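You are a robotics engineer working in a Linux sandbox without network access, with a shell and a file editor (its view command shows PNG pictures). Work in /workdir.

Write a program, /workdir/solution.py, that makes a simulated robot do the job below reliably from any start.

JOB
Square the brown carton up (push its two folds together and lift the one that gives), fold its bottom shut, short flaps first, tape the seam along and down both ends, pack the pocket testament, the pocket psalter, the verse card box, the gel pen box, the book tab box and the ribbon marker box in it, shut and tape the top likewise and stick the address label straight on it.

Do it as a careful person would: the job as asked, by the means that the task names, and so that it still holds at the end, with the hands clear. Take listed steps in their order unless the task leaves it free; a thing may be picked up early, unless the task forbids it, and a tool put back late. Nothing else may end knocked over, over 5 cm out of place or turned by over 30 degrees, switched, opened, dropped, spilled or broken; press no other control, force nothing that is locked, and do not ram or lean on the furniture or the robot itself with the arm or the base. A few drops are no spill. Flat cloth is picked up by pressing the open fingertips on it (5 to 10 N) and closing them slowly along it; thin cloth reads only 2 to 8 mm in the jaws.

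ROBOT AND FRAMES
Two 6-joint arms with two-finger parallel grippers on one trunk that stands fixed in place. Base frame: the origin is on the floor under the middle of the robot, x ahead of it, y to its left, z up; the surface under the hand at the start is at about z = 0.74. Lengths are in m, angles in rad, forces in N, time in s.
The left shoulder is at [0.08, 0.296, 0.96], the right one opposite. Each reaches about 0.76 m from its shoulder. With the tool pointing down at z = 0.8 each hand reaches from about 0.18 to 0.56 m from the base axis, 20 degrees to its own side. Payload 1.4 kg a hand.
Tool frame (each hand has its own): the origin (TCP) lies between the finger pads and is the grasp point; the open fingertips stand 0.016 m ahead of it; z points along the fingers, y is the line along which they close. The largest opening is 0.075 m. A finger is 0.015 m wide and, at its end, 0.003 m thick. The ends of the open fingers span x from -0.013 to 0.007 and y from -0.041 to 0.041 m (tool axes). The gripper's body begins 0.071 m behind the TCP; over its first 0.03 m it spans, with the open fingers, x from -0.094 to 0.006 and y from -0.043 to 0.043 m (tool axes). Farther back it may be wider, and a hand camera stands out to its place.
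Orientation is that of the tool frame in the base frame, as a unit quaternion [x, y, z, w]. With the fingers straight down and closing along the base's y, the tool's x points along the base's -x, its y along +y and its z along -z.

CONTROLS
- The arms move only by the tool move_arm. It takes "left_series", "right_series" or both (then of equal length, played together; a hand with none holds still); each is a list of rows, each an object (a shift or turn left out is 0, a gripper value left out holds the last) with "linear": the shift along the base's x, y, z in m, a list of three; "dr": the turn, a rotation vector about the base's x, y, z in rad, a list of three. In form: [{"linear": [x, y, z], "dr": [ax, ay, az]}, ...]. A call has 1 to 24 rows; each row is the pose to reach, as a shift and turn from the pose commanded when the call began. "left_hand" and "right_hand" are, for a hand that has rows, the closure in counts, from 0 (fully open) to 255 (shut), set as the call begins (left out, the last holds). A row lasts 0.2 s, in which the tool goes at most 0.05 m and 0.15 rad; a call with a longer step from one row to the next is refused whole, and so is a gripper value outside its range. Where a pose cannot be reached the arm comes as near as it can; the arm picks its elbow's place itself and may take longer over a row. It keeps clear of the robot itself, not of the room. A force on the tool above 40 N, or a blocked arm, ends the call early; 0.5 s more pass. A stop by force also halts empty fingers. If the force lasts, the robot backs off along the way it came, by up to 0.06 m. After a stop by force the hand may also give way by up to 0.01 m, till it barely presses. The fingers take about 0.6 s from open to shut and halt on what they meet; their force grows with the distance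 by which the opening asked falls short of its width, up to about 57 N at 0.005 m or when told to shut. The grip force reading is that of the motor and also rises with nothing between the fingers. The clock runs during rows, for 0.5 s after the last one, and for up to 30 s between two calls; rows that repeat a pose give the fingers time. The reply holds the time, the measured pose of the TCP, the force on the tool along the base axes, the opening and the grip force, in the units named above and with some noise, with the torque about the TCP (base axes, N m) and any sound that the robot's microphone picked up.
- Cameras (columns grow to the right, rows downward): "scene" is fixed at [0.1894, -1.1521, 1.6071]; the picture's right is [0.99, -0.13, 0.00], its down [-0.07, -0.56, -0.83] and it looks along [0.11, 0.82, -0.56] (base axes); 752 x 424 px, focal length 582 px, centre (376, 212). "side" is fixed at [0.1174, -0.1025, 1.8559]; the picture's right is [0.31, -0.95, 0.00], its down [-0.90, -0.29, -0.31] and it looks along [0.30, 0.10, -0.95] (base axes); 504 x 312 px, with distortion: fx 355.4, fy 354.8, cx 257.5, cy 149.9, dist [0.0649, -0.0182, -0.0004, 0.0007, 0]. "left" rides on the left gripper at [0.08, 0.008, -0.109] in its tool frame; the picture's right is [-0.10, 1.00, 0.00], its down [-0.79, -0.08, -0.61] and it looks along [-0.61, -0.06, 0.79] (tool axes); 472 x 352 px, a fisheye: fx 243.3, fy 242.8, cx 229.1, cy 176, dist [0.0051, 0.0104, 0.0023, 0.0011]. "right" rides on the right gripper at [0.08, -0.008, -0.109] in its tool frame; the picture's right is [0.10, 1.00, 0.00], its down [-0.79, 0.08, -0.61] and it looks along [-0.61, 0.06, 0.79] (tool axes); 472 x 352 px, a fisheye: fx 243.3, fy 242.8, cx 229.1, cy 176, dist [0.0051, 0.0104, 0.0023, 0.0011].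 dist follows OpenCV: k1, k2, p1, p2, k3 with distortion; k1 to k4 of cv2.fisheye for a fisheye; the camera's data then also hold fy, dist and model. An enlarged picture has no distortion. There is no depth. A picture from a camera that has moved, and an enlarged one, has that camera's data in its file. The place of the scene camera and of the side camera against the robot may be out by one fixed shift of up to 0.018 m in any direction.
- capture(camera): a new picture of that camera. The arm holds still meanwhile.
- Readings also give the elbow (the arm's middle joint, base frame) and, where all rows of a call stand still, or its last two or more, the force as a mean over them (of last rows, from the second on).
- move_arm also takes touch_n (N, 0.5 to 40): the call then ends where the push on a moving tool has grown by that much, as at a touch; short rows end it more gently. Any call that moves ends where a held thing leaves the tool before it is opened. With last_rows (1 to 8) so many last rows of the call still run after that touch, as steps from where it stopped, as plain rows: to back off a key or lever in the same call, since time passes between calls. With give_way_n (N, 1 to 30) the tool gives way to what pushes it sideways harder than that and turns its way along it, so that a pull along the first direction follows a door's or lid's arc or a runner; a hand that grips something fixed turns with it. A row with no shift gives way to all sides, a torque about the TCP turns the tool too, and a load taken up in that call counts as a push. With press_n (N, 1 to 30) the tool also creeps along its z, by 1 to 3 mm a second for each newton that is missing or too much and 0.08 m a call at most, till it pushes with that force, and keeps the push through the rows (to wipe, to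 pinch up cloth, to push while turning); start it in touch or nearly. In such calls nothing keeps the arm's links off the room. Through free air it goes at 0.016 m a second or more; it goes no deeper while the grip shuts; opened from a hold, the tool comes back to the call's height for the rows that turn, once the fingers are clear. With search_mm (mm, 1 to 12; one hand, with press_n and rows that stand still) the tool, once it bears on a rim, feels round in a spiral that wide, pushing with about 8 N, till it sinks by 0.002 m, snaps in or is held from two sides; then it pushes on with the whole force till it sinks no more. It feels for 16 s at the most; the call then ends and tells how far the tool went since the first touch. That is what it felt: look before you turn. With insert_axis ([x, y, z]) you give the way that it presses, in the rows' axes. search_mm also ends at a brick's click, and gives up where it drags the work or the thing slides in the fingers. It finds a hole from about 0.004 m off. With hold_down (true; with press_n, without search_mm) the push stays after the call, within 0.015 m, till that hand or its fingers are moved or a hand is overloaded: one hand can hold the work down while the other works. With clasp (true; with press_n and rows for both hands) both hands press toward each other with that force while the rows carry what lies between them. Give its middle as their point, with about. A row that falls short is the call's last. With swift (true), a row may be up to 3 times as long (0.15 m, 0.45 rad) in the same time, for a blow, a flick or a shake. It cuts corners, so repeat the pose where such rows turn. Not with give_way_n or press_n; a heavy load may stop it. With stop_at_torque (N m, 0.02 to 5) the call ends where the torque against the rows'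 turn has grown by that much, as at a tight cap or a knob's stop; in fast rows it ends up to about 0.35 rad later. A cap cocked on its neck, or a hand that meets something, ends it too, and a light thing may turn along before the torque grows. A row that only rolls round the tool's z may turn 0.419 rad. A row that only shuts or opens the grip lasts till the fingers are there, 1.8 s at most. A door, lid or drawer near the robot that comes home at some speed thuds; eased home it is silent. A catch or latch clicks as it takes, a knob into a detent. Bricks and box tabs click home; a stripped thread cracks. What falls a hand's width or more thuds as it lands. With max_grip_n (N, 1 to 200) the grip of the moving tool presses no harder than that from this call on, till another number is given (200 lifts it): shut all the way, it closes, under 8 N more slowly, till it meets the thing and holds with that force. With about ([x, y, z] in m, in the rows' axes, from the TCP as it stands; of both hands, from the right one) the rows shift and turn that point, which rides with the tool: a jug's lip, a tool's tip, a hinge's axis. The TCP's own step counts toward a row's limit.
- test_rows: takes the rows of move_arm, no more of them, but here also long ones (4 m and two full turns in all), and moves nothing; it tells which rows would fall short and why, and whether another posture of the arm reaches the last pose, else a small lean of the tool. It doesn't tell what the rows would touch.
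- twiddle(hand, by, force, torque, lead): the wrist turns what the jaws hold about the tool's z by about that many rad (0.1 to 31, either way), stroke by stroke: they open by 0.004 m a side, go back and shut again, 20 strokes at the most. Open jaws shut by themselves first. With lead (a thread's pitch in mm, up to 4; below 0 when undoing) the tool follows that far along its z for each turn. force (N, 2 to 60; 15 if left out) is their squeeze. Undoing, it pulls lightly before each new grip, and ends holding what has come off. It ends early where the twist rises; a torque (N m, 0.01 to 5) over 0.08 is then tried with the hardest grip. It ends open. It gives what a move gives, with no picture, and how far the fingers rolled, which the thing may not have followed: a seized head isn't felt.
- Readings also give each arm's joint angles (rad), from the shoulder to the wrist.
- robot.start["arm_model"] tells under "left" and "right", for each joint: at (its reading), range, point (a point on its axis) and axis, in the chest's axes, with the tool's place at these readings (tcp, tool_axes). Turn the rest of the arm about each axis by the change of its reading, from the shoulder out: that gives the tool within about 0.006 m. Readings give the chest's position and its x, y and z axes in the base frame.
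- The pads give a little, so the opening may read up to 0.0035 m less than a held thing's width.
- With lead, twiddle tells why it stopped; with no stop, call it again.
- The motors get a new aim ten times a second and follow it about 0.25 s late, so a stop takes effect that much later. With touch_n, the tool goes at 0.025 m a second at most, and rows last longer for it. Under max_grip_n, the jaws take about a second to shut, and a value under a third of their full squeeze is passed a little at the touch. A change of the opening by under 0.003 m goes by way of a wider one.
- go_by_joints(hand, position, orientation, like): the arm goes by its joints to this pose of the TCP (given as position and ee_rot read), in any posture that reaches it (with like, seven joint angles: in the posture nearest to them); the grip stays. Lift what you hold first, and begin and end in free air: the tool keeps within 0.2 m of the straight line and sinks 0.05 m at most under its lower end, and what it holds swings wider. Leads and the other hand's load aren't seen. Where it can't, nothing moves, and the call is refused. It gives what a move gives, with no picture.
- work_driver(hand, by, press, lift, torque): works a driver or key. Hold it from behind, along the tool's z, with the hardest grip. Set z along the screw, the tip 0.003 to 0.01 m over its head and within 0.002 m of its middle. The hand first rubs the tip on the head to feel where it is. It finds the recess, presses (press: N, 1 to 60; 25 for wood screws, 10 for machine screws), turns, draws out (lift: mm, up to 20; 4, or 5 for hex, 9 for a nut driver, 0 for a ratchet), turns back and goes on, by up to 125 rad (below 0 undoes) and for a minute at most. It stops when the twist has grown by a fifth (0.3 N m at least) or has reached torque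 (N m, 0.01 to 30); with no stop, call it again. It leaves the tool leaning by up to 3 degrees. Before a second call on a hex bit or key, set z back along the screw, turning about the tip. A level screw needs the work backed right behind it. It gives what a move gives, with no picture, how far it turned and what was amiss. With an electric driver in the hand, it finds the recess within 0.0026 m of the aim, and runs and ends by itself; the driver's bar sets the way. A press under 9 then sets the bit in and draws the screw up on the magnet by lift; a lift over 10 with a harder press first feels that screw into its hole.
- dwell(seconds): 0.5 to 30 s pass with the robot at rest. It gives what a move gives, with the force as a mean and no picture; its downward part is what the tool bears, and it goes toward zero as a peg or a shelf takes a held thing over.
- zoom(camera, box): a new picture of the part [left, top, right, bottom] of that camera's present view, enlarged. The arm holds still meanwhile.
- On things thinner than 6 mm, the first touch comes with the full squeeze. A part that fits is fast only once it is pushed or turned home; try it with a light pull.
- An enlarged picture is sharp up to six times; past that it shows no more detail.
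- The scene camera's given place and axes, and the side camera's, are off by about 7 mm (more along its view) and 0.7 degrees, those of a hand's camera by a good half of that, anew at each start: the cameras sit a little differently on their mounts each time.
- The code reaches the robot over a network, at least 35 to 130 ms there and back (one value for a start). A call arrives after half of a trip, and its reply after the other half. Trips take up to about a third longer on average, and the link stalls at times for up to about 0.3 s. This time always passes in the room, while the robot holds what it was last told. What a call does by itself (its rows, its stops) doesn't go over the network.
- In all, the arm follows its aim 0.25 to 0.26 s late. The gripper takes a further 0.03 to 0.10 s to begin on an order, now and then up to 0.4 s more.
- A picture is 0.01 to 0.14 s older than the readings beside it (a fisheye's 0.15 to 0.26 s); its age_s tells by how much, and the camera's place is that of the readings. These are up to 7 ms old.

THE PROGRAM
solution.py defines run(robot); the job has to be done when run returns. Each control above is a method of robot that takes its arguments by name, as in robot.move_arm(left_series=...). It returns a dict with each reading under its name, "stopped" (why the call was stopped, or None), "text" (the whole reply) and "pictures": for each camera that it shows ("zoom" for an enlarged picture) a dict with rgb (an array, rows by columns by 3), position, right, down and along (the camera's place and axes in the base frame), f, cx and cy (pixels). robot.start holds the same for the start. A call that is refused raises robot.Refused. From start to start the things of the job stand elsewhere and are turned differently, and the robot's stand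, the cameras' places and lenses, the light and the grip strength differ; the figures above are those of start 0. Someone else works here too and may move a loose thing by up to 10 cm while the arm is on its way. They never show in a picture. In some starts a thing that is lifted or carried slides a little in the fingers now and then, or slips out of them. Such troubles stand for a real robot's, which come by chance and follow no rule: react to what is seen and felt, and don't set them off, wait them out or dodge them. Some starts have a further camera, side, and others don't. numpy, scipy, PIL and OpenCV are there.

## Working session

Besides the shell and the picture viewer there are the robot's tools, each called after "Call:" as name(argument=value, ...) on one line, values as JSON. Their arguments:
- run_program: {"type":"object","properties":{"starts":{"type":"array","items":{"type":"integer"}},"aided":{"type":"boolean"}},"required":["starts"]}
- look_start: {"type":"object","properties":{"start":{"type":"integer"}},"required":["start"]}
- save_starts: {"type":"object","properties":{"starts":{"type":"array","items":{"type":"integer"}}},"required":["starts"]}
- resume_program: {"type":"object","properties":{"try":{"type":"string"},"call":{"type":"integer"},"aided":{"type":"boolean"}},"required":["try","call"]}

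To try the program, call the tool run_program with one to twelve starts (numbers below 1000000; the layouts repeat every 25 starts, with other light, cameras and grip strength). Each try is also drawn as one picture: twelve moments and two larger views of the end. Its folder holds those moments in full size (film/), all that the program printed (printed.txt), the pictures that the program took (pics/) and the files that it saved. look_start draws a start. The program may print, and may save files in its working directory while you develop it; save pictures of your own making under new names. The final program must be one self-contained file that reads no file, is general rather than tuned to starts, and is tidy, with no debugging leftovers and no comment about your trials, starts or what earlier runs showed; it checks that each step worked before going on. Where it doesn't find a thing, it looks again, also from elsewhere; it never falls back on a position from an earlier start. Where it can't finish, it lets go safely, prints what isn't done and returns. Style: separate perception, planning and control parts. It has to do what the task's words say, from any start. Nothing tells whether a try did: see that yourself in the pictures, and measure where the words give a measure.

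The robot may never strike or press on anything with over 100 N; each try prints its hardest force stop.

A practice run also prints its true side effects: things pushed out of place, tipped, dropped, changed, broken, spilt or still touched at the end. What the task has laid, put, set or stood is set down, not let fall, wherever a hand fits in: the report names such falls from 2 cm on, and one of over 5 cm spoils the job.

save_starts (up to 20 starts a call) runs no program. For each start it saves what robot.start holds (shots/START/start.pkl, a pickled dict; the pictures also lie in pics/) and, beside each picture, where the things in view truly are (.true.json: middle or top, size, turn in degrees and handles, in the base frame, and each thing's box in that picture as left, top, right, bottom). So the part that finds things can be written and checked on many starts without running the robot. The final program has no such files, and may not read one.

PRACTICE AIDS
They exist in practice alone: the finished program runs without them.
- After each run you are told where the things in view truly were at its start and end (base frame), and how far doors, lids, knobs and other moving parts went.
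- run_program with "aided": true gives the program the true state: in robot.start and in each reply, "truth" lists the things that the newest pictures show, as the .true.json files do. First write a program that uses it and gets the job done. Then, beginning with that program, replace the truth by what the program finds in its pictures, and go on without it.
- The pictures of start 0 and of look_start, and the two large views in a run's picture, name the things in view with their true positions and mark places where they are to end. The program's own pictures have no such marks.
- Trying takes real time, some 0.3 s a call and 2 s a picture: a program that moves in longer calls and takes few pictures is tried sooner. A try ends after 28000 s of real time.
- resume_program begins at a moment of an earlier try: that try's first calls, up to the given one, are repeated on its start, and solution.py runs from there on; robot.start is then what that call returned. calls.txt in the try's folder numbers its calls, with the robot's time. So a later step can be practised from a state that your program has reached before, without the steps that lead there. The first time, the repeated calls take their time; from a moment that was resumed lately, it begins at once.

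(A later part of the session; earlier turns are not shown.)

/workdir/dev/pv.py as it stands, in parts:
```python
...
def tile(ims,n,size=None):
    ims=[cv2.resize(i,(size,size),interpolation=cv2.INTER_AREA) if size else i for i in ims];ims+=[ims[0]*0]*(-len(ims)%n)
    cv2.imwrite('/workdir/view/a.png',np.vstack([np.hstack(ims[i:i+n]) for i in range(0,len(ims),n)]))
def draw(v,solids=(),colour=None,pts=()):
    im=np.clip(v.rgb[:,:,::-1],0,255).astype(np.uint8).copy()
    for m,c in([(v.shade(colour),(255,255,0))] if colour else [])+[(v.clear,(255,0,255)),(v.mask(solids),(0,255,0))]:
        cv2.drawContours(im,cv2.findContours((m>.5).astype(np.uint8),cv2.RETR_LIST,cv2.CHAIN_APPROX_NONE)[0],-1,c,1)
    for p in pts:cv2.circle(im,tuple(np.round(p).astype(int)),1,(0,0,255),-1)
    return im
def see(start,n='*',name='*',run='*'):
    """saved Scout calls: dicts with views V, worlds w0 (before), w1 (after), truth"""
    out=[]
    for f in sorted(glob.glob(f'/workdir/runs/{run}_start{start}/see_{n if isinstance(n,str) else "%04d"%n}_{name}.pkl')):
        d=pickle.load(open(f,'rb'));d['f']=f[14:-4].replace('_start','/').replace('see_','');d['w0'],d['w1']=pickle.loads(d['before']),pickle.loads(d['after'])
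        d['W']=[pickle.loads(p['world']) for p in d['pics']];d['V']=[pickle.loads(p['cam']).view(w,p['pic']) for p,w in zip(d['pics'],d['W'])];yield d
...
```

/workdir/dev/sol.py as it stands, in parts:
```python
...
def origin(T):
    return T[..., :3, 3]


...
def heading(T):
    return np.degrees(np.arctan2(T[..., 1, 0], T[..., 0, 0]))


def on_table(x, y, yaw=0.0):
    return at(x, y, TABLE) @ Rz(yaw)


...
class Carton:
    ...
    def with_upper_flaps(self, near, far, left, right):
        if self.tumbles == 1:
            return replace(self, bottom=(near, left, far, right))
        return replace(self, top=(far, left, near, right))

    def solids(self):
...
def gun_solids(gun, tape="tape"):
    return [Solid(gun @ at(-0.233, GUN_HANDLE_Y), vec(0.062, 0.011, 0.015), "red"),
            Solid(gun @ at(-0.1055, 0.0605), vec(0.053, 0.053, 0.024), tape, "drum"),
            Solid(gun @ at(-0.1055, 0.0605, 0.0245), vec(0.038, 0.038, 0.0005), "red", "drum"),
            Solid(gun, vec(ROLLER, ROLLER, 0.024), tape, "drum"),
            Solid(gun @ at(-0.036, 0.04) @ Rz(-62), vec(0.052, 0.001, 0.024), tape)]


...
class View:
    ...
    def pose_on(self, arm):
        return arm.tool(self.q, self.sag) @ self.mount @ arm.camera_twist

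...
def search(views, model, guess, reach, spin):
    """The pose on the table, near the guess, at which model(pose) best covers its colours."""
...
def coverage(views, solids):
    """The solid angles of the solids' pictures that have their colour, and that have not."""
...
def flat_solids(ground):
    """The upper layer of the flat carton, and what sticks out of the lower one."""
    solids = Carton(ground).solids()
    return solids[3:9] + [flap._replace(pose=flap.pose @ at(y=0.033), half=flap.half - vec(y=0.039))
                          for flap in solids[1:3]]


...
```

```bash
cd /workdir && f(){ W=200 tools/log '' $1 078 | sed -n "/== step $2 /,/== step $(($2+1))/p" | sed 's/left_/l/g; s/right_/r/g'; }; echo 300; f 300 4 | grep -E 'plan (st|put)|[0-9] carton |[0-9] hold|tape the|room|bare|gun home' | sed -n '7,22p'; echo 305; f 305 4 | grep -E '[0-9] carton |tape the' | head -8; echo 321; f 321 4 | grep -v -E 'plan show|stayed' | sed 's/carton\[.*t90//' | head -34 | cut -c1-150
```

```text
300
 plan strip_end 1.14 .0s lean=55 depth=0.03 tilt=57 
 *231 carton 382,-14,4 t1 w88 89/91/82/84 true 3,0,0 t1 w88 90/90/90/90 q .84 .78 .84 .84 .84 2s
 *238 hold 159 2 -19 true [7. 2. -2.] tilt 88/92 yaw 100/99.0 q .81@5 .90@5 .58 0s
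 plan strip -0.75 7.1s hold_y=-0.02 hold_yaw=-27.5 hold_lean=72 tilt=9.31 run_tilt=31 hold:l.free[1]=-0.75(cam/stand)
tape the bottom: there is no room for the hands
 *249 hold 159 1 -19 true [7. 3. -2.] tilt 90/89 yaw 94/94.0 q .82@5 .90@5 .62 0s
 plan strip -0.75 6.6s hold_y=-0.02 hold_yaw=-27.5 hold_lean=72 tilt=9.22 run_tilt=31 hold:l.free[1]=-0.75(cam/stand)
tape the bottom: there is no room for the hands
 *260 hold 159 2 -19 true [8. 2. -2.] tilt 90/89 yaw 94/93.0 q .84@5 .90@5 .62 0s
 plan strip -0.75 6.2s hold_y=-0.02 hold_yaw=-27.5 hold_lean=72 tilt=9.22 run_tilt=31 hold:l.free[1]=-0.75(cam/stand)
tape the bottom: there is no room for the hands
 *271 hold 159 2 -19 true [7. 2. -2.] tilt 90/89 yaw 94/93.0 q .82@5 .89@5 .64 0s
 plan put_gun .97 .2s pitch=3.65 rear=65.9 slide=-4.52e-05 lag=1.13 
 *283 gun home 3,-5,0 true 2,-3,0 q .76 0s
305
== step 4 call 171 404s cpu 50 tape the bottom
 *224 carton 388,-48,5 t1 w89 90/50/81/83 true 1,-1,0 t1 w88 90/90/93/91 q .91 .89 .91 .91 .91 2s
tape the bottom: the tape does not hold the flaps
 *268 carton 392,-47,6 t1 w89 91/49/81/82 true 2,-2,-1 t1 w88 90/90/93/91 q .89 .88 .89 .89 .89 2s
tape the bottom: the tape does not hold the flaps
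 *312 carton 385,-48,7 t1 w89 91/48/82/83 true 2,-1,-1 t1 w88 90/90/93/91 q .89 .87 .88 .89 .88 2s
tape the bottom: the tape does not hold the flaps
321
== step 4 call 235 569s cpu 62 tape the bottom
 *238 gun home 2,0,0 true 4,-5,-1 q .74 0s
 plan take_gun .95 .1s pitch=28.2 rear=66.3 slide=0.00268 lag=1 
 #242 take_gun.lower r:e[-1 2 1] F[0 0 3] |  fb=52 lb=93 gun[0.43,-0.211,0.769] y-5.0 t0
 #243 None r:e[0 1 1] F[0 0 0] w=0.022 |  fb=52 lb=93 gun[0.431,-0.211,0.769] y-6.0 t0
 #245 take_gun.swivel r:e[-3 -2 -28] F[-3 0 -1] ROLL[216 -330 -170] t-5 d[7 4 13] |  fb=52 lb=93
 #246 None r:e[-2 -1 -27] F[-4 -1 -1] w=0.0218 ROLL[217 -329 -169] t-5 d[6 4 12] |  fb=52 lb=93
 #247 take_gun.lift r:e[-2 -1 -27] F[1 0 -9] ROLL[210 -331 -123] t-6 d[7 3 12] |  bb=52 fb=52 lb=93
 *255 hold 155 7 -0 true [-0. 2. .] tilt 85/88 yaw 84/90.0 q .91@6 .77@4 .87 0s
 plan tack .98 .5s hold_y=0.0829 hold_lean=40 start_y=-0.00351 run_tilt=47 
 #261 tack.hold l:e[8 -19 18] F[1 2 24] ROLL[-27 -658 303] t-25 d[-4 -2 1] |  lb=93
 #264 tack.near r:e[-6 -6 -26] F[3 1 -1] ROLL[-2 -5 60] t47 d[0 0 -1] |  lb=93
 #265 tack.touch r:e[0 0 0] F[-4 -2 -2] ROLL[-1 -5 9] t47 d[2 -1 2] R |  lb=93
 #266 tack.press r:e[17 17 46] F[0 -2 8] ROLL[-7 -8 -2] t46 d[2 1 13] |  lb=93
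 #267 tack.roll 0 r:e[18 18 52] F[0 0 11] ROLL[-2 -2 -4] t47 d[2 1 13] R |  lb=93
 #268 tack.roll 1 r:e[15 18 45] F[0 3 5] ROLL[-8 -25 0] t49 d[2 3 9] R |  lb=93
 #269 tack.roll 2 r:e[11 17 36] F[1 2 8] ROLL[-10 -57 3] t50 d[1 2 7] R |  lb=93
 #270 tack.roll 3 r:e[5 15 27] F[0 2 5] ROLL[-13 -91 4] t50 d[0 2 5] |  lb=93
 #271 tack.over r:e[0 -3 -11] F[-3 3 -6] ROLL[0 -138 11] t57 d[1 -2 1] |  lb=93
 #272 tack.hover l:e[1 4 -2] F[-5 1 -3] ROLL[0 -138 11] t57 d[1 -2 0] |  lb=93
 plan strip_end 1.18 .0s lean=55 depth=0.03 tilt=57 
 #275 strip_end.round r:e[1 -4 -9] F[0 1 -1] l:e[-1 0 0] F[0 1 2] ROLL[2 -140 -19] t57 d[1 -1 0] |  lb=93
 #276 strip_end.near r:e[0 -4 -11] F[5 -4 -1] l:e[-2 1 -1] F[2 3 -1] ROLL[1 -128 -21] t56 d[2 -4 0] SR |  lb=93
 #277 strip_end.meet r:e[5 -11 -10] F[-3 -2 -8] l:e[-1 1 -3] F[1 3 1] ROLL[1 -126 -19] t57 d[2 -4 -1] |  lb=93
 #278 strip_end.set r:e[11 -18 -10] F[-1 -4 -8] l:e[-1 2 -5] F[-2 5 -1] ROLL[-1 -124 -12] t57 d[3 -5 -2] |  lb=93
 #279 strip_end.press r:e[16 -23 -10] F[3 -9 -5] l:e[0 4 -7] F[-4 4 1] ROLL[-2 -121 -9] t57 d[4 -6 -4] |  lb=93
 #280 strip_end.down r:e[16 -24 -9] F[0 -9 -1] l:e[0 4 -6] F[-2 7 1] ROLL[-1 -120 -51] t57 d[4 -6 -3] R |  lb=93
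 #281 strip_end.cut r:e[4 -25 -23] F[-2 -8 -7] l:e[1 3 -4] F[-2 3 3] ROLL[13 -122 -49] t32 d[3 -6 -3] S |  lb=93
 #282 strip_end.off r:e[1 -1 0] F[-1 1 0] l:e[-2 -1 -1] F[-2 -2 1] ROLL[18 -154 -28] t37 |  lb=93
stopped in row 6 (right hand): the held thing left the tool; the commanded pose is now the measured one
 #284 None r:e[0 0 0] F[0 -1 0] w=0.0745 |  lb=93
 *292 carton 374,38,5 t1 w88 89/91/83/85 true 2,-1,0 t1 w88 90/90/93/90 q .79 .76 .80 .78 .79 2s
tape the bottom: the tape gun has slipped out of the hand
 *297 gun home -121,-35,0 true 20,20,12 q .53 0s
```

```bash
cd /workdir && f(){ W=200 tools/log '' $1 078 | sed -n "/== step $2 /,/== step $(($2+1))/p" | sed 's/left_/l/g; s/right_/r/g'; }; f 307 13 | grep -v -E 'plan show|stayed|roll [12]|take_gun' | sed 's/carton\[\(.*\),[0-9.]*\]/\1/; s/ t90//' | head -36 | cut -c1-160
```

```text
== step 13 call 562 1286s cpu 115 tape the top
 *565 gun home 16,-8,0 true 6,-3,0 q .76 0s
 #570 None r:e[-1 -1 -2] F[-2 0 0] w=0.022 | label[0.439,-0.492,0.815] y-87.0 t0 box[0.464,-0.073,0.799] y-178.0 t0 0.502,-0.015,0.792] y-87.0 bt=53 gun[0.45,-0
 #573 None r:e[-8 -1 -24] F[-2 0 -2] w=0.0218 ROLL[185 -377 -92] t-2 d[-2 0 9] | box[0.464,-0.073,0.799] y-178.0 t0 0.502,-0.015 y-87.0 bt=53 ft=52
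 *581 hold 152 13 -20 true [6. 2. 1.] tilt 84/94 yaw 106/103.0 q .93@3 .93@5 .85 0s
 plan tack .98 .0s hold_y=0.08 hold_lean=40 start_y=0 run_tilt=45 
 #586 tack.hold l:e[12 -20 20] F[-3 4 23] ROLL[-79 -634 396] t-29 d[-7 1 -8] | box[0.464,-0.073,0.799] y-178.0 t0 0.502,-0.015 y-87.0
 #588 tack.near r:e[-6 -5 -24] F[3 -1 -1] ROLL[-1 -1 59] t45 d[-7 -2 -1] | box[0.464,-0.073,0.799] y-178.0 t0 0.502,-0.015 y-87.0
 #589 tack.touch r:e[-1 0 -2] F[1 -1 4] ROLL[-1 -1 10] t45 d[-6 -1 1] R | box[0.464,-0.073,0.799] y-178.0 t0 0.502,-0.015 y-87.0
 #590 tack.press r:e[17 12 40] F[1 -1 10] ROLL[-5 -3 2] t44 d[-5 1 7] | box[0.464,-0.073,0.799] y-178.0 t0 0.502,-0.015 y-87.0
 #591 tack.roll 0 r:e[18 14 44] F[0 -1 10] ROLL[-3 2 0] t45 d[-5 1 8] | box[0.464,-0.073,0.799] y-178.0 t0 0.502,-0.015 y-87.0
 #594 tack.roll 3 r:e[3 15 21] F[-2 4 5] ROLL[-15 -90 4] t48 d[-7 3 4] | box[0.464,-0.073,0.799] y-178.0 t0 0.502,-0.015 y-87.0 lw=87
 #595 tack.over r:e[0 -5 -10] F[-3 4 -4] ROLL[1 -139 11] t57 d[-5 -1 -1] | box[0.464,-0.073,0.799] y-178.0 t0 0.502,-0.015 y-87.0 lw=87
 #596 tack.hover l:e[0 1 -1] F[0 1 -3] ROLL[1 -140 11] t56 d[-5 -1 -1] | box[0.464,-0.073,0.799] y-178.0 t0 0.502,-0.015 y-87.0 lw=87
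 plan strip_end 1.20 .0s lean=55 depth=0.03 tilt=57 
 #599 strip_end.round r:e[0 -4 -9] F[-1 -1 -1] l:e[0 0 1] F[0 2 3] ROLL[1 -139 -20] t56 d[-5 -2 -1] | box[0.464,-0.073,0.799] y-178.0 t0 0.502,-0.015 y-87.0 lw=
 #600 strip_end.near r:e[0 -5 -11] F[4 -4 -5] l:e[0 0 1] F[-2 0 3] ROLL[1 -130 -23] t56 d[-4 -3 -1] | box[0.464,-0.073,0.799] y-178.0 t0 0.502,-0.015 y-87.0 lw=
 #601 strip_end.meet r:e[6 -12 -10] F[1 -3 -3] l:e[1 1 -1] F[2 3 -1] ROLL[0 -127 -22] t56 d[-4 -3 -2] | box[0.463,-0.073,0.799] y-178.0 t0 0.502,-0.014 y-88.0 l
 #602 strip_end.set r:e[12 -19 -12] F[1 -6 -7] l:e[2 3 -3] F[3 5 0] ROLL[-4 -123 -14] t57 d[-3 -5 -4] SR | box[0.462,-0.072,0.799] y-179.0 t0 0.502,-0.014 y-89.
 #603 strip_end.press r:e[18 -26 -12] F[0 -9 -4] l:e[2 5 -6] F[1 6 1] ROLL[-5 -119 -11] t57 d[-2 -6 -5] | box[0.461,-0.072,0.799] y-179.0 t0 0.501,-0.015 y-89.0
 #604 strip_end.down r:e[19 -27 -9] F[-1 -10 0] l:e[2 5 -6] F[1 6 0] ROLL[-2 -119 -52] t56 d[-2 -6 -4] RSR | box[0.461,-0.072,0.799] y-179.0 t0 0.501,-0.014 y-8
 #605 strip_end.cut r:e[7 -25 -13] F[-3 -7 -7] l:e[2 3 -2] F[4 6 -1] ROLL[14 -124 -48] t31 d[-3 -6 -4] S | box[0.461,-0.072,0.799] y-179.0 t0 0.501,-0.014 y-89.
 #606 strip_end.off r:e[-4 -5 -13] F[-6 2 -6] l:e[1 -1 0] F[-3 -2 2] ROLL[5 -169 -48] t35 d[-4 -1 -3] | box[0.458,-0.071,0.799] y-180.0 t0 0.499,-0.013 y-89.0 l
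 #607 strip_end.up r:e[-2 -5 -11] F[-4 4 -8] ROLL[4 -165 29] t44 d[-5 -2 -3] | box[0.458,-0.071,0.799] y-180.0 t0 0.499,-0.013 y-89.0 lw=87
 *615 carton 421,-8,1 t3 w86 90/89/88/82 true 0,4,0 t3 w87 90/90/92/90 q .94 .90 .94 .94 .94 2s
 *622 hold 152 10 -19 true [6. 4. 1.] tilt 90/89 yaw 91/89.0 q .91@1 .98@1 .71 0s
 plan strip .46 6.5s hold_y=0.075 hold_yaw=-49.2 hold_lean=72 tilt=13 run_tilt=45.1 near:arms[2]=0.46
 #628 strip.hold l:e[41 -29 63] F[-7 5 23] ROLL[-46 -644 393] t-28 d[-7 0 -5] | box[0.459,-0.071,0.799] y-180.0 t0 0.5,-0.014 y-89.0 lw=87
 #630 strip.near r:e[-7 -8 -17] F[-4 -9 -7] ROLL[-1 147 -44] t13 d[-5 -1 1] | box[0.459,-0.072,0.799] y-180.0 t0 0.5,-0.014 y-89.0 lw=87
 #631 strip.meet r:e[-7 9 -9] F[2 8 -3] ROLL[1 114 -48] t12 d[-8 3 0] | box[0.459,-0.072,0.799] y-180.0 t0 0.5,-0.014 y-89.0 lw=87
 #632 strip.set r:e[-4 32 -1] F[1 11 -3] ROLL[3 107 -47] t12 d[-9 6 2] R | box[0.46,-0.072,0.799] y-180.0 t0 0.5,-0.015 y-89.0 lw=87
 #633 strip.up r:e[-5 34 -2] F[-1 8 -7] ROLL[1 105 -12] t13 d[-10 7 1] R | box[0.46,-0.073,0.799] y-180.0 t0 0.5,-0.015 y-89.0 lw=87
 #634 strip.crest r:e[-7 -8 -19] F[3 7 0] ROLL[0 104 20] t13 d[-9 2 0] | box[0.46,-0.073,0.799] y-180.0 t0 0.5,-0.015 y-89.0 lw=87
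 #635 strip.touch r:e[-3 0 -6] F[-2 -5 -6] ROLL[-8 104 7] t13 d[-7 2 1] | box[0.46,-0.073,0.799] y-180.0 t0 0.5,-0.015 y-89.0 lw=87
 #636 strip.press r:e[3 19 8] F[2 0 -3] ROLL[-31 107 -17] t12 d[-7 4 4] | box[0.46,-0.073,0.799] y-180.0 t0 0.5,-0.015 y-89.0 lw=87
 #637 strip.roll 0 r:e[2 19 6] F[4 8 0] ROLL[-33 106 -43] t12 d[-7 4 2] | box[0.46,-0.073,0.799] y-180.0 t0 0.5,-0.015 y-89.0 lw=87
```

```bash
cd /workdir && cat src/45_scout.py; cat dev/pv.py | head -40
```

```text
class Scout:
    """Leads the hand cameras to where they see a thing, and enters what they find in the world."""

    FOUND = 0.4         # the least share of a model's outline that must be seen

    def __init__(self, control):
        self.control, self.world = control, control.world
        self.cameras = {hand: Camera(control.robot.start, hand) for hand in HANDS}

    def glance(self, hand, target, radius):
        """A view of a ball round the target, from where the hand is."""
        camera = self.cameras[hand]
        return camera.view(self.world, self.control.zoom(hand, camera.box(self.world, target, radius)))

    def look(self, hand, target, radius, *stance):
        self.control.begin(plan_look(self.world, hand, target, *stance))
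        return self.glance(hand, target, radius)

    def stayed(self, solids, hands):
        """Whether a thing is still where it was, as the hands that have come close see it."""
        corners = all_corners(solids)
        middle = corners.mean(0)
        views = [self.glance(hand, middle, norm(corners - middle).max() + 0.04) for hand in hands]
        offset, quality = displacement(views, solids)
        return quality > self.FOUND and norm(offset) < 0.006

    # ---- the first look round ----

    def survey(self):
        self.calibrate()
        world = self.world
        x, y, _ = origin(world.carton.ground)
        world.zone = (min(x - 0.06, 0.37), x + 0.06, min(y - 0.1, 0.02), y - 0.01)
        world.gun = on_table(x + 0.14, y - 0.4) @ at(z=GUN_HALF_WIDTH)
        world.feeder = on_table(x, y - 0.5) @ at(z=LABEL_HEIGHT)
        self.find_gun()
        self.find_label()
        world.gun_home = world.gun
        self.control.stand_back("right")
        self.overview(ITEMS)

    def calibrate(self):
        """Find the flat carton, and from many views of it the errors of both arms."""
        world = self.world
        table, sheet = fixed_solids(Carton(on_table(0.36, 0.03)))
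        table = table._replace(pose=at(z=0.06) @ table.pose)        # with what is not yet known on it
        world.fixed = [table, sheet]
        wide = [self.look(hand, vec(0.43, y, TABLE), 0.4, 0.4, 20) for hand, y in (("right", -0.3), ("left", 0.2))]
        ground = search(wide, flat_solids, on_table(0.41, 0.03), 0.2, 40)
        world.fixed = [table, fixed_solids(Carton(ground))[1]]
        middle, views = origin(ground @ at(y=-HALF_WIDTH)), []
        for hand, s in SIDE.items():
            for distance, tilt, swing, roll in CALIBRATION_LOOKS:
                with suppress(Setback):
                    views.append(self.look(hand, middle, 0.27, distance, tilt, s * swing, s * roll))
        arms, ground, qualities = calibrate(views, ground)
        require(np.sum(qualities > 0.3) >= 15, "the views of the flat carton disagree")
        world.arms, world.carton = arms, Carton(ground)
        world.fixed = fixed_solids(world.carton)

    # ---- the carton ----

    def carton_views(self):
        """Two views of the carton, with the hands out of the way."""
        world, middle = self.world, origin(self.world.carton.middle)
        self.control.stand_back()
        views = [self.glance("left", middle, 0.3)]
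        views.append(self.glance("right", middle, 0.3) if world.hold is None else
                     self.look("left", middle, 0.3, 0.36, 60, -40))
        others = [s for name, group in world.obstacles().items() if name in ("gun", *world.items) for s in group]
        others += [s for hand, load in world.load.items() for s in moved(world.tool(hand), load)]
        return [view.disregard(others) for view in views]

    def find_carton(self, *states):
        """See where the carton is and in which of the states; gives the views."""
        states, views = states or [self.world.carton], self.carton_views()
        for reach in (0.04, 0.14):
            fits = [fit_carton(views, state, reach) for state in states]
            carton, quality = max(fits, key=lambda fit: agreement(views, fit[0].solids()))
            if quality > self.FOUND:
                self.world.carton = carton
                return views
        raise Setback("the carton is not to be seen")

    def bare_parts(self, views):
        """The parts of the upper end that are seen to lack tape."""
        return {part for part, share in taped_shares(views, self.world.carton).items() if share < 0.9}

    # ---- the gun and the label ----

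    STANCES = ((0.33, 20), (0.4, 35, 30), (0.4, 35, -30))

    def find_gun(self):
        world = self.world
        for stance, spin in zip(self.STANCES, (50, 180, 180)):
            view = self.look("right", origin(world.gun @ at(-0.14, 0.05)), stance[0] - 0.06, *stance)
            gun, quality = locate([view], gun_solids, world.gun, 0.15, spin)
            if quality > self.FOUND:
                world.gun = gun
                return
        raise Setback("the tape gun is not to be seen")

    def find_hold(self):
        """See how the gun sits in the right hand, sighting along the seam that it is to follow."""
        world, control = self.world, self.control
        control.begin(plan_show_gun(world))
        carton, views = world.carton.solids(), []
        gun = moved(control.tool("right"), world.load["right"])
        target = origin(world.carton.mouth @ at(0, -0.03, 0.07))
        along_seam = heading(world.carton.ground) - 90 - bearing(world, "left", target)
        for tilt, swing in ((65, 0), (55, -15)):
            view = self.look("left", target, 0.3, 0.38, tilt, along_seam + swing)
            view.pose = shift(-displacement([copy(view).disregard(gun)], carton)[0]) @ view.pose
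            views.append(view.disregard(carton))
        hold, quality = fit_hold(views, control.tool("right"), world.hold)
        require(quality > self.FOUND / 2, "the tape gun is not to be seen in the hand")
        world.hold_gun(hold)

    def find_label(self):
        world = self.world
        for stance in self.STANCES:
            views = [self.look("right", origin(world.feeder), stance[0] - 0.13, *stance)]
            rough = search(views, lambda top: label_solids(top) + feeder_solids(top), world.feeder, 0.15, 30)
            label, quality = locate(views, label_solids, rough, 0.012, 6)
            if quality > self.FOUND:
                world.feeder = label
                return
        raise Setback("the label is not to be seen on its feeder")

    def label_on_carton(self):
        """The label's pose in the frame of the carton's top, or None."""
        mouth = self.world.carton.mouth
        for stance in self.STANCES:
            view = self.look("left", origin(mouth), 0.17, *stance)
            label, quality = locate([view], label_solids, mouth @ Rz(90), 0.06, 60)
            if quality > self.FOUND:
                return inverse(mouth) @ label
        return None

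    # ---- the goods ----

    def overview(self, names):
        """Find goods anywhere on the left half of the table."""
        views, missing = [], set(names)
        for looks in ([(0.33, 0.28, 10, 0), (0.58, 0.28, 35, 0)], [(0.6, 0.15, 35, -25), (0.4, 0.45, 25, 20)]):
            for x, y, tilt, swing in looks if missing else ():
                views.append(self.look("left", vec(x, y, TABLE), 0.3, 0.38, tilt, swing))
                views[-1].disregard(self.world.carton.solids())
            for name in sorted(missing):
                ground, quality = locate(views, partial(item_solids, name), on_table(0.48, 0.28), 0.3, 90)
                right, wrong = coverage(views, item_solids(name, ground))
                if quality > self.FOUND or (quality > 0.1 and right > 2 * wrong):
                    self.world.items[name] = ground
                    missing.remove(name)
        require(not missing, f"not to be seen: {', '.join(missing)}")

    def find_item(self, name):
        world = self.world
        for swing in (0, 25):
            view = self.look("left", origin(world.items[name]), 0.17, 0.3, 25, swing)
            ground, quality = locate([view.disregard(world.carton.solids())], partial(item_solids, name),
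                                     world.items[name], 0.12, 90)
            if quality > self.FOUND:
                world.items[name] = ground
                return
            self.overview([name])
        raise Setback(f"the {name} is not to be seen clearly")

    def sights(self, name):
        """Whether the left hand, from close by, still sees the item; corrects its place."""
        ground, views = self.world.items[name], [self.glance("left", origin(self.world.items[name]), 0.12)]
        x, quality = refine(views, lambda x: item_solids(name, nudged(ground, x)), [0.01, 0.01, 5], (30, 15, 6))
        self.world.items[name] = nudged(ground, x)
        return quality > self.FOUND

    def find_packed(self, name, berth=None):
        """Whether the item lies in the carton: near its berth, under the hand, or else anywhere."""
        world, model = self.world, partial(item_solids, name)
        ground = world.carton.ground
        if berth is not None:
            views = [self.glance("left", origin(ground @ berth), 0.13)]
            places = [search(views, model, ground @ berth, 0.04, 30)]
        else:
            views = [self.look("left", origin(ground), 0.17, 0.38, 5, swing) for swing in (-30, 30)]
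            places = [search(views, model, ground @ at(z=FLOOR + z), 0.06, 90) for z in (0, 0.022, 0.044)]
        found = max(places, key=lambda pose: agreement(views, model(pose)))
        right, wrong = coverage(views, model(found))
        if right > 0.5 * wrong:
            world.packed[name] = inverse(ground) @ found
            world.items.pop(name, None)
        return name in world.packed
"""offline perception helpers"""
from fake import *
import glob
STARTS=(28,8,9,11,41,23)
def load(s,cal=False):
    cams,D=pickle.load(open(glob.glob(f'/workdir/runs/064_start{s}/data.pkl')[0],'rb'));w=World();T={**lay.truth(s%25),**D[-1]['truth']}
    if cal:w.arms={h:Arm(h,x) for h,x in pickle.load(open(f'/workdir/dev/cal{s}.pkl','rb')).items()}
    for c in cams.values():c.grey=None
    for d in D: w.aim=d['aim'];d['v']=cams[d['hand']].view(w,d['pic'])
    return w,D,T
def tile(ims,n,size=None):
    ims=[cv2.resize(i,(size,size),interpolation=cv2.INTER_AREA) if size else i for i in ims];ims+=[ims[0]*0]*(-len(ims)%n)
    cv2.imwrite('/workdir/view/a.png',np.vstack([np.hstack(ims[i:i+n]) for i in range(0,len(ims),n)]))
def draw(v,solids=(),colour=None,pts=()):
    im=np.clip(v.rgb[:,:,::-1],0,255).astype(np.uint8).copy()
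    for m,c in([(v.shade(colour),(255,255,0))] if colour else [])+[(v.clear,(255,0,255)),(v.mask(solids),(0,255,0))]:
        cv2.drawContours(im,cv2.findContours((m>.5).astype(np.uint8),cv2.RETR_LIST,cv2.CHAIN_APPROX_NONE)[0],-1,c,1)
    for p in pts:cv2.circle(im,tuple(np.round(p).astype(int)),1,(0,0,255),-1)
    return im
def see(start,n='*',name='*',run='*'):
    """saved Scout calls: dicts with views V, worlds w0 (before), w1 (after), truth"""
    out=[]
    for f in sorted(glob.glob(f'/workdir/runs/{run}_start{start}/see_{n if isinstance(n,str) else "%04d"%n}_{name}.pkl')):
        d=pickle.load(open(f,'rb'));d['f']=f[14:-4].replace('_start','/').replace('see_','');d['w0'],d['w1']=pickle.loads(d['before']),pickle.loads(d['after'])
        d['W']=[pickle.loads(p['world']) for p in d['pics']];d['V']=[pickle.loads(p['cam']).view(w,p['pic']) for p,w in zip(d['pics'],d['W'])];yield d
def raw(v):return np.clip(v.rgb[:,:,::-1],0,255).astype(np.uint8)
```

```bash
cd /workdir && cat src/42_fitting.py; sed -n '/^class View/,$p' src/40_perception.py
```

```text
def search(views, model, guess, reach, spin):
    """The pose on the table, near the guess, at which model(pose) best covers its colours."""
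    rims = {}
    for solid in model(np.eye(4)):
        if solid.colour:
            u = np.linspace(-1, 1, 5)
            rim = UNIT_DRUM[30::4] if solid.form == "drum" else np.vstack(
                [vec(u, -1, 1), vec(u, 1, 1), vec([-1, 1], 0, 1)])
            inner = place(solid.pose, rim * np.maximum(solid.half - 0.002, 0))
            rims[solid.colour] = np.vstack([rims.get(solid.colour, np.zeros((0, 3))), inner])
    points = np.vstack(list(rims.values()))
    middle = points.mean(0) * (1, 1, 0)
    outward = 0.012 + 0.1 * norm(points - middle).max()

    def pose(trials):
        return guess @ shift(middle + trials * (1, 1, 0)) @ Rz(trials[..., 2]) @ shift(-middle)

    def score(trials):
        total, poses = 0.0, pose(trials)
        for view in views:
            for colour, inner in rims.items():
                outer = inner + outward * unit((inner - inner.mean(0)) * (1, 1, 0))
                vote = (view.shade(colour) - 0.25) * view.clear
                total += (sample(vote, view.project(place(poses, inner))).sum(1)
                          - 0.5 * sample(view.shade(colour), view.project(place(poses, outer))).sum(1))
        return total

    random, limit = np.random.default_rng(0), np.array([reach, reach, spin])
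    trials = random.uniform(-limit, limit, (1 + int(80 * reach), 1000, 3))
    leads = np.vstack(trials)[np.argsort(np.hstack([score(batch) for batch in trials]))[-50:]]
    for spread in (0.015, 0.01, 0.007, 0.005, 0.003, 0.002):
        steps = random.normal(0, spread * np.array([1, 1, 20 / outward]), (15, *leads.shape))
        trials = np.clip([leads, *(leads + steps)], -limit, limit)
        scores = score(np.vstack(trials)).reshape(len(trials), -1)
        leads = trials[scores.argmax(0), np.arange(len(leads))]
    return pose(leads[scores.max(0).argmax()])


# Points of a model's outline, as weights of its corners, with the edges found for them.
Edges = namedtuple("Edges", "weights pixels normals sought")


def all_corners(solids):
    return np.concatenate([corners_of(solid) for solid in solids])


def outline(view, solids, colour):
    """The points at which that colour should end in the view, and the directions out of it."""
    corners = all_corners(solids)
    pixels, basis = view.project(corners), np.eye(len(corners))
    weights, normals, first = [], [], 0
    for solid in solids:
        own = first + np.arange(len(corners_of(solid)))
        first = own[-1] + 1
        if solid.colour != colour:
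            continue
        if solid.form == "sheet":       # its rim is dark, so only the face in view counts
            own = own[4:] if place(inverse(solid.pose), [origin(view.pose)])[0, 2] > 0 else own[:4]
        ring = own[cv2.convexHull(np.float32(pixels[own]), returnPoints=False)[:, 0]]
        for a, b in zip(ring, np.roll(ring, -1)):
            count = int(min(norm(pixels[b] - pixels[a]) / 5 + 0.5, norm(corners[b] - corners[a]) / 0.005))
            share = (np.arange(count)[:, None] + 0.5) / max(count, 1)
            weights.append((1 - share) * basis[a] + share * basis[b])
            normals.append(np.tile(unit(pixels[b] - pixels[a])[::-1] * (1, -1), (count, 1)))
    weights, normals = np.vstack(weights), np.vstack(normals)
    probes = view.project(weights @ corners)[None] + np.array([-5, 2, 4, 7])[:, None, None] * normals
    faces = [s._replace(half=s.half * (1, 1, s.form != "sheet")) for s in solids if s.colour == colour]
    free = (sample(view.mask(faces), probes[2:]).max(0) < 0.5) & (sample(view.clear, probes).min(0) > 0.5)
    return weights[free], normals[free]


def find_edges(view, solids, reach):
    """Look across the model's outline, up to reach pixels far, for where its colours do end."""
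    corners, found, sought = all_corners(solids), [], 0
    across = np.arange(-reach - 4, reach + 4.1, 0.5)
    for colour in {solid.colour for solid in solids} - {None}:
        weights, normals = outline(view, solids, colour)
        if not len(weights):
            continue
        lines = view.project(weights @ corners)[:, None] + across[:, None] * normals[:, None]
        sums = np.cumsum(sample(view.shade(colour), lines), 1)
        drop = (2 * sums[:, 8:-8] - sums[:, 2:-14] - sums[:, 14:-2]) / 6
        rows, best = np.arange(len(lines)), (drop - 0.15 * np.abs(across[8:-8]) / reach).argmax(1)
        window = lines[rows[:, None], best[:, None] + np.arange(2, 16)]
        rgb = sample(view.rgb, window)
        strength = rgb.mean(-1) if colour == "white" else np.ptp(rgb, axis=-1)
        slope = np.maximum(-np.diff(strength), 1e-3)[..., None] ** 2
        pixels = (slope * (window[:, 1:] + window[:, :-1]) / 2).sum(1) / slope.sum(1)
        good = (drop[rows, best] > 0.5) & (sample(view.clear, window).min(1) > 0.5)
        found.append((weights[good], pixels[good], normals[good]))
        sought += len(lines)
    nothing = (np.zeros((0, len(corners))), np.zeros((0, 2)), np.zeros((0, 2)))
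    return Edges(*(np.vstack(column) for column in zip(nothing, *found)), sought)


def misfit(view, edges, corners, pose=None):
    return ((view.project(edges.weights @ corners, pose) - edges.pixels) * edges.normals).sum(1)


def refine(views, model, spread, reaches=(12, 6, 4)):
    """The small changes x for which model(x) fits the edges, and the share of them that agree."""
    x = np.zeros(len(spread))
    for reach in reaches:
        edges = [find_edges(view, model(x), reach) for view in views]

        def residuals(x):
            corners = all_corners(model(x))
            return np.concatenate([misfit(*pair, corners) for pair in zip(views, edges)] + [x / spread])

        fit = least_squares(residuals, x, x_scale=spread, loss="cauchy", f_scale=reach / 4, max_nfev=15)
        x = fit.x
    return x, (np.abs(fit.fun[:-len(x)]) < 3).sum() / max(sum(e.sought for e in edges), 25)


def displacement(views, solids):
    """The small level shift with which the solids fit the views, and how well they then fit."""
    x, quality = refine(views, lambda x: moved(at(*x), solids), [0.01, 0.01], (20, 10))
    return vec(*x), quality


def nudged(pose, x):
    return pose @ at(x[0], x[1]) @ Rz(x[2])


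def locate(views, model, guess, reach, spin):
    """The pose of a rigid thing that lies on the table, and how well it fits (0 to 1)."""
    pose = search(views, model, guess, reach, spin)
    x, quality = refine(views, lambda x: model(nudged(pose, x)), [0.01, 0.01, 5])
    return nudged(pose, x), quality


def coverage(views, solids):
    """The solid angles of the solids' pictures that have their colour, and that have not."""
    areas = np.zeros(2)
    for view in views:
        for colour in {solid.colour for solid in solids} - {None}:
            mask = view.mask([solid for solid in solids if solid.colour == colour]) * view.clear
            right = (mask * view.shade(colour)).sum()
            areas += np.array([right, mask.sum() - right]) / view.focal ** 2
    return areas


def agreement(views, solids):
    return coverage(views, solids) @ (1, -1)


def fit_carton(views, guess, reach):
    """The carton's pose and angles near those guessed, and how well they fit."""
    ground = search(views, lambda ground: replace(guess, ground=ground).solids(), guess.ground, reach, 15 + 250 * reach)

    def varied(x):
        carton = replace(guess, ground=nudged(ground, x), wall=guess.wall + x[3])
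        return carton.with_upper_flaps(*np.minimum(carton.upper_flaps + x[4:], 95)) if len(x) > 4 else carton

    spread = [0.01, 0.01, 5, 5 if guess.loose else 1] + [2] * 4 * (guess.tumbles % 2)
    x, quality = refine(views, lambda x: varied(x).solids(), spread, (20, 10, 5))
    return varied(x), quality


def fit_hold(views, tool, guess):
    """How the tool holds the gun, and how well that fits."""
    def model(hold):
        return gun_solids(tool @ inverse(gun_grip(*hold)), "card")      # gloss makes the roll pale

    trials = [guess + (pitch, along, 0) for pitch in range(-40, 31, 4) for along in (-0.015, 0, 0.015)]
    hold = max(trials, key=lambda trial: agreement(views, model(trial)))
    x, quality = refine(views, lambda x: model(hold + x), [3, 0.004, 0.002])
    return hold + x, quality


def taped_shares(views, carton):
    """For each part of the strip in view, the share of its length at which tape is seen.

    The glossy tape has no fixed colour, but at both its edges it differs from the card.
    """
    u, mouth, shares = np.linspace(0, 1, 14), carton.mouth, {}
    parts = {"left end": (vec(0, END_WALL, -0.008 - 0.035 * u), vec(y=1)),
             "seam": (vec(0, (2 * u - 1) * (END_WALL - 0.009), 0), vec(z=1)),
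             "right end": (vec(0, -END_WALL, -0.008 - 0.035 * u), vec(y=-1))}
    for name, (line, normal) in parts.items():
        points, taped = place(mouth, line[:, None] + vec(np.linspace(-0.05, 0.05, 51))), []
        for view in views:
            if unit(origin(view.pose) - points.mean((0, 1))) @ rotate(mouth, normal) > 0.4:
                tone = np.log(cv2.blur(sample(view.rgb, view.project(points)), (3, 1)) + 4)
                tone = np.concatenate([np.diff(tone), 0.3 * tone[..., :1]], -1)
                edge = norm(tone[:, 7:] - tone[:, :-7]) > 0.06
                taped.append((edge[:, 24:] & edge[:, :-24]).any(1))
        if taped:
            shares[name] = np.any(taped, 0).mean()
    return shares


def flat_solids(ground):
    """The upper layer of the flat carton, and what sticks out of the lower one."""
    solids = Carton(ground).solids()
    return solids[3:9] + [flap._replace(pose=flap.pose @ at(y=0.033), half=flap.half - vec(y=0.039))
                          for flap in solids[1:3]]


def calibrate(views, guess):
    """Both arms' errors and the flat carton's pose, such that all views of it agree."""
    spread = np.r_[Arm.ERROR_SPREAD, Arm.ERROR_SPREAD, 0.1, 0.1, 20]

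    def unpack(x):
        return {"left": Arm("left", x[:18]), "right": Arm("right", x[18:36])}, nudged(guess, x[36:])

    def residuals(x):
        arms, ground = unpack(x)
        corners = all_corners(flat_solids(ground))
        misfits = np.concatenate([misfit(view, found, corners, view.pose_on(arms[view.hand]))
                                  for view, found in zip(views, edges)])
        return np.r_[0.3 * misfits / (1 + (4 * misfits / reach) ** 2) ** 0.4, x / spread]

    x = np.zeros(len(spread))
    grounds = [search([view], flat_solids, guess, 0.07, 15) for view in views]
    for reach in (25, 14, 7, 4, 3):
        edges = [find_edges(view, flat_solids(ground), reach) for view, ground in zip(views, grounds)]
        x = least_squares(residuals, x, x_scale=spread, max_nfev=8).x
        arms, ground = unpack(x)
        grounds = [ground] * len(views)
        for view in views:
            view.pose = view.pose_on(arms[view.hand])
    corners = all_corners(flat_solids(ground))
    qualities = [(np.abs(misfit(view, found, corners)) < 2).sum() / max(found.sought, 25)
                 for view, found in zip(views, edges)]
    return arms, ground, np.array(qualities)
class View:
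    """A picture: from where it was taken, its colours, and where the robot hides things in it."""

    def __init__(self, world, camera, picture):
        arm = world.arms[camera.hand]
        self.hand, self.mount = camera.hand, camera.mount
        self.q = arm.solve(camera_reading(picture) @ inverse(camera.mount))[0]
        self.sag = arm.sag(self.q)
        self.pose = self.pose_on(arm)
        self.focal, self.centre = picture["f"], np.array([picture["cx"], picture["cy"]]) - 0.5
        self.rgb = cv2.GaussianBlur(picture["rgb"].astype(np.float32), (0, 0), 0.8)
        chroma, light = -np.diff(np.log(self.rgb + 4), axis=-1), self.rgb.mean(-1)
        self.grey = grey_of(chroma, light, camera.grey)
        self.chroma = chroma - self.grey
        self.rgb *= np.exp(np.cumsum(np.r_[0, self.grey])).astype(np.float32)
        self.light = light / np.median(light[(norm(self.chroma) < 0.1) & (light > np.median(light))])
        self.clear = 1 - self.robot_mask(world)
        self.shades = {}

    def pose_on(self, arm):
        return arm.tool(self.q, self.sag) @ self.mount @ arm.camera_twist

    def project(self, points, pose=None):
        local = place(inverse(self.pose if pose is None else pose), points)
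        return self.centre + self.focal * local[..., :2] / np.maximum(local[..., 2:], 0.01)

    def blank(self):
        return np.zeros(self.rgb.shape[:2], np.float32)

    def mask(self, solids):
        mask = self.blank()
        for solid in solids:
            hull = cv2.convexHull(np.int32(16 * self.project(corners_of(solid))))
            cv2.fillConvexPoly(mask, hull, 1.0, shift=4)
        return mask

    def disregard(self, solids):
        """Leave out of all fits what these solids cover."""
        near = [s for s in solids if place(inverse(self.pose), corners_of(s))[:, 2].min() > 0.02]
        self.clear = self.clear * (1 - self.mask([s._replace(half=s.half + 0.008) for s in near]))
        return self

    def robot_mask(self, world):
        rows, columns = np.indices(self.rgb.shape[:2])
        rays = vec(columns - self.centre[0], rows - self.centre[1], self.focal) @ self.pose[:3, :3].T
        rim = corners_of(STAND[0])[-1] - origin(self.pose)
        mask = np.float32(rays[..., 0] * rim[2] > rays[..., 2] * rim[0])
        for hand, arm in world.arms.items():
            own = hand == self.hand
            q = self.q if own else arm.solve(world.aim[hand])[0]
            balls = arm.balls(q + arm.sag(q), world.opening[hand])
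            radii = BALL_RADIUS + (0.004 if own else 0.01)
            ahead = place(inverse(self.pose), balls)[:, 2] > radii + 0.015
            for link, finger in set(zip(BALL_LINK[ahead], BALL_FINGER[ahead])):
                part = ahead & (BALL_LINK == link) & (BALL_FINGER == finger)
                skin = balls[part, None] + radii[part, None, None] * unit(UNIT_DRUM[::3] * (1, 1, 0.4))
                cv2.fillConvexPoly(mask, cv2.convexHull(np.int32(self.project(skin.reshape(-1, 3)))), 1.0)
        return mask

    def shade(self, colour):
        """1 where the picture has that colour, else 0."""
        if colour not in self.shades:
            self.shades[colour] = np.float32(self.coloured(colour))
        return self.shades[colour]

    def coloured(self, colour):
        saturation = norm(self.chroma)
        if colour == "white":
            paper = np.uint8((saturation < 0.15) & (self.light > 0.75))
            return cv2.morphologyEx(paper, cv2.MORPH_CLOSE, np.ones((7, 7)))
        if colour == "slate":
            return (saturation < 0.25) & (self.light < 0.6)
        first, last, least, most = COLOURS[colour]
        hue = np.degrees(np.arctan2(self.chroma[..., 1], self.chroma[..., 0]))
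        beyond = np.abs((hue - (first + last) / 2 + 180) % 360 - 180) - (last - first) / 2
        strong = (beyond < 0) & (saturation > least) & (saturation < most)
        tinged = (beyond < 18) & (saturation > 0.12)
        return cover_print(strong, tinged) if any(colour in item for item in ITEMS.values()) else strong


def cover_print(strong, tinged):
    """The patches of strong colour, with their thin pale margins and the print that these enclose."""
    broad = cv2.dilate(cv2.erode(np.uint8(tinged & ~strong), np.ones((7, 7))), np.ones((13, 13)))
    patches = cv2.connectedComponents(np.uint8(strong | (tinged & (broad == 0))))[1]
    found = np.uint8(np.isin(patches, patches[strong]))
    for patch in cv2.findContours(found, cv2.RETR_EXTERNAL, cv2.CHAIN_APPROX_SIMPLE)[0]:
        cv2.fillConvexPoly(found, cv2.convexHull(patch), 1)
    return found


def sample(image, pixels):
    """An image's values at pixels (rows x columns x 2); 0 outside it."""
    return cv2.remap(image, np.float32(np.clip(pixels, -9, 9999)), None, cv2.INTER_LINEAR)
```

```bash
cd /workdir && cat > /tmp/a.py <<'E'
from pv import *
ims=[]
d=next(see(305,224,run='078'));ims+=[draw(v,d['w1'].carton.solids()) for v in d['V']]
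c=d['w1'].carton
for a in((90,90),(90,75),(90,50),(75,90),(75,75)):print(a,coverage(d['V'],c.with_upper_flaps(*a,90,90).solids()))
d=next(see(321,297,run='078'));ims+=[draw(v,gun_solids(d['w1'].gun)) for v in d['V']];print(d['truth']['red tape gun'])
d=next(see(315,68,run='078'));w=d['w1']
for i in(3,8,13):
    v=d['V'][i];v.pose=v.pose_on(w.arms[v.hand]);ims.append(draw(v,flat_solids(w.carton.ground),'card'))
print([np.round(a.errors[6:9]*1e3) for a in w.arms.values()])
tile(ims,3)
E
tools/py /tmp/a.py; f(){ W=200 tools/log '' $1 078 | sed -n "/== step $2 /,/== step $(($2+1))/p" | sed 's/left_/l/g; s/right_/r/g'; }; f 321 4 | sed -n '/297 gun/,$p' | sed 's/carton\[.*t90//' | cut -c1-150| head -14
```

```text
(90, 90) [0.935 0.036]
(90, 75) [0.938 0.039]
(90, 50) [0.941 0.04 ]
(75, 90) [0.935 0.043]
(75, 75) [0.938 0.046]
{'name': 'red tape gun', 'centre': [0.309, -0.242, 0.785], 'size': [0.307, 0.125, 0.058], 'yaw': -18.0, 'tilt': 34, 'foot_top_z': [0.693, 0.877], 'handles': [[0.216, -0.227, 0.772]]}
[array([-1., 13.,  2.]), array([  1., -14.,   7.])]
 *297 gun home -121,-35,0 true 20,20,12 q .53 0s
 plan take_gun .83 1.8s pitch=-16.3 rear=69.3 slide=0.00969 lag=1.19 lower:r.free[0]=0.83(cam/stand)
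 *300 stayed False q .24@32 0s
 *303 gun home -131,-55,-11 true 9,0,1 q .40 0s
 plan take_gun .87 1.9s pitch=-16.3 rear=69.6 slide=-0.00527 lag=1 lower:r.free[0]=0.87(cam/stand)
 #305 take_gun.lower r:e[0 -4 30] F[1 0 -2] |  lb=93 gun[0.311,-0.242,0.769] y-8.0 t0
tape the bottom: stopped in row 4 (right hand): the force on the tool passed its limit at 50 N (the readings are from after the stop); the commanded p
 *311 gun home -118,-32,-1 true 6,0,1 q .71 0s
 plan take_gun .87 1.9s pitch=-16.3 rear=69.5 slide=0.000527 lag=1.06 lower:r.free[0]=0.87(cam/stand)
 *314 stayed True q .71@1 0s
 #315 take_gun.lower r:e[-1 1 5] F[-1 0 0] |  lb=93 gun[0.311,-0.242,0.769] y-8.0 t0
tape the bottom: stopped in row 5 (right hand): the force on the tool passed its limit at 40 N (the readings are from after the stop); the commanded p
FAIL gave up
```

View /workdir/view/a.png

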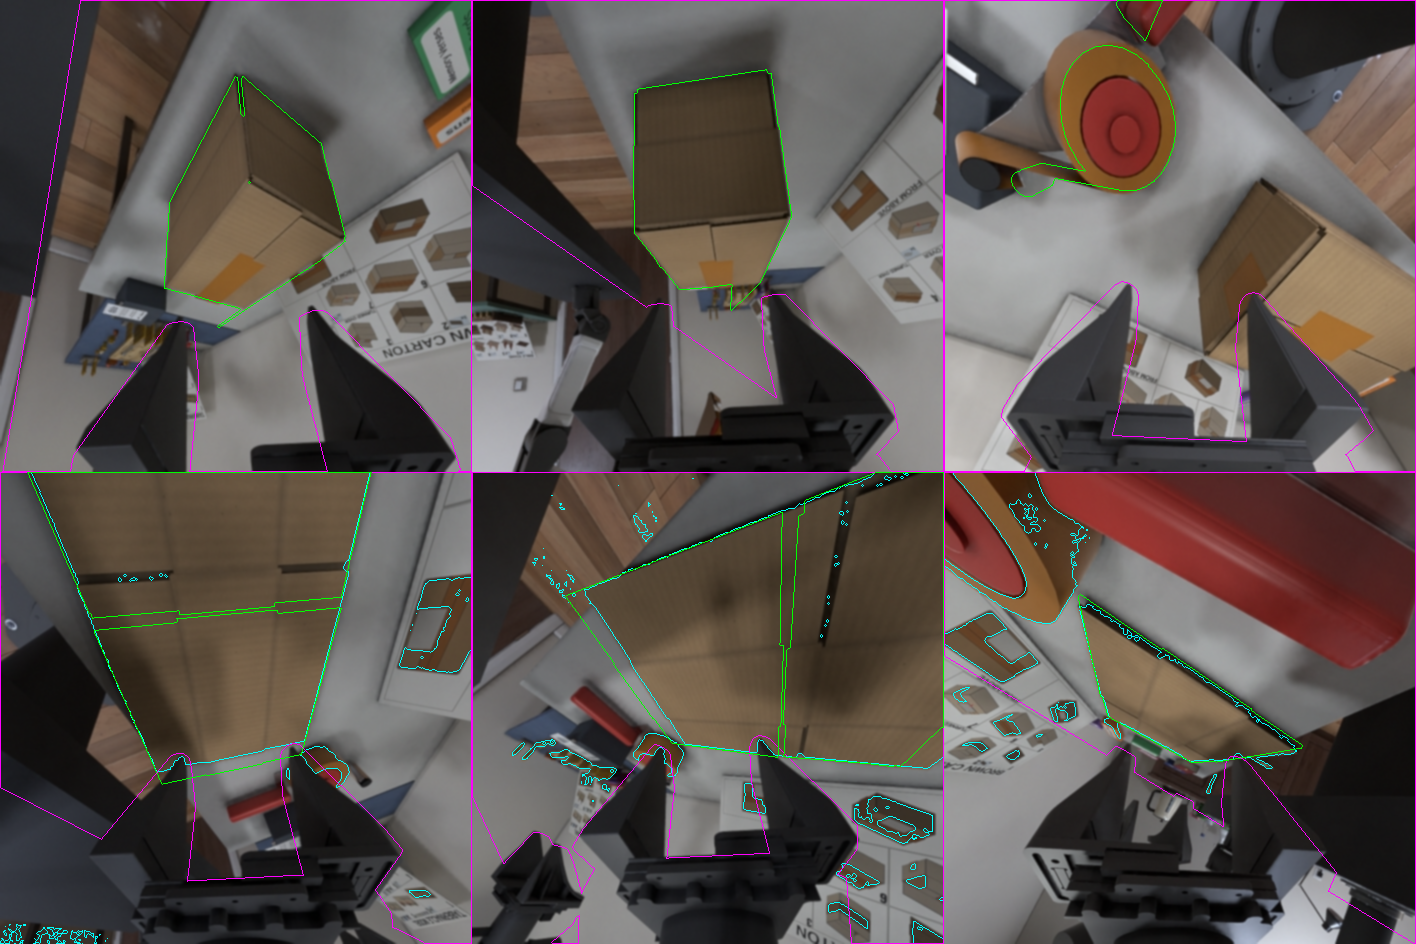

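```bash
cd /workdir && cat > /tmp/a.py <<'E'
from pv import *
import sol
d=next(see(315,68,run='078'));w=d['w1'];V=d['V']
g=search(V[:2],flat_solids,on_table(.41,.03),.2,40);print(origin(g),heading(g),origin(w.carton.ground))
gs=[search([v],flat_solids,g,.07,15) for v in V[2:]]
print([tuple(np.round(origin(x)[:2]*1e3).astype(int).tolist()) for x in gs])
ims=[draw(v,flat_solids(x),'card') for v,x in zip(V,[g,g]+gs)][:11]
tile(ims,4,330)
E
tools/py /tmp/a.py; grep -m1 -o 'brown carton middle [^;]*' runs/078_start315/*.txt | head -2;  sed -n '/^class Camera/,/^def grey/p' src/40_perception.py
```

```text
[0.352 0.058 0.74 ] -10.376993519923477 [0.359 0.127 0.74 ]
[(342, 30), (346, 45), (350, 35), (355, 42), (361, 77), (355, 74), (361, 76), (349, 50), (345, 53), (339, 57), (350, 51), (358, 80), (328, 68), (353, 64), (332, 4), (358, 79), (358, 66), (384, 83)]
class Camera:
    """A hand's camera. Only its enlarged pictures are used, since they have no distortion."""

    def __init__(self, start, hand):
        picture = start["pictures"][hand]
        self.hand = hand
        self.mount = inverse(tool_reading(start, hand)) @ camera_reading(picture)
        self.focal, self.centre = picture["f"], np.array([picture["cx"], picture["cy"]])
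        self.size = np.array(picture["rgb"].shape[1::-1])
        self.grey = None

    def box(self, world, target, radius):
        """The part of the fisheye's view that shows a ball round the target."""
        x, y, z = spot = place(inverse(world.tool(self.hand) @ self.mount), [target])[0]
        middle = self.centre + self.focal * np.arctan2(np.hypot(x, y), z) * unit(spot[:2])
        middle = np.clip(middle, 20, self.size - 20)
        half = self.focal * np.arctan2(radius, norm(spot))
        return np.clip([middle - half, middle + half], 0, self.size).astype(int).ravel().tolist()

    def view(self, world, picture):
        view = View(world, self, picture)
        self.grey = view.grey
        return view


def grey_of(chroma, light, guess):
```

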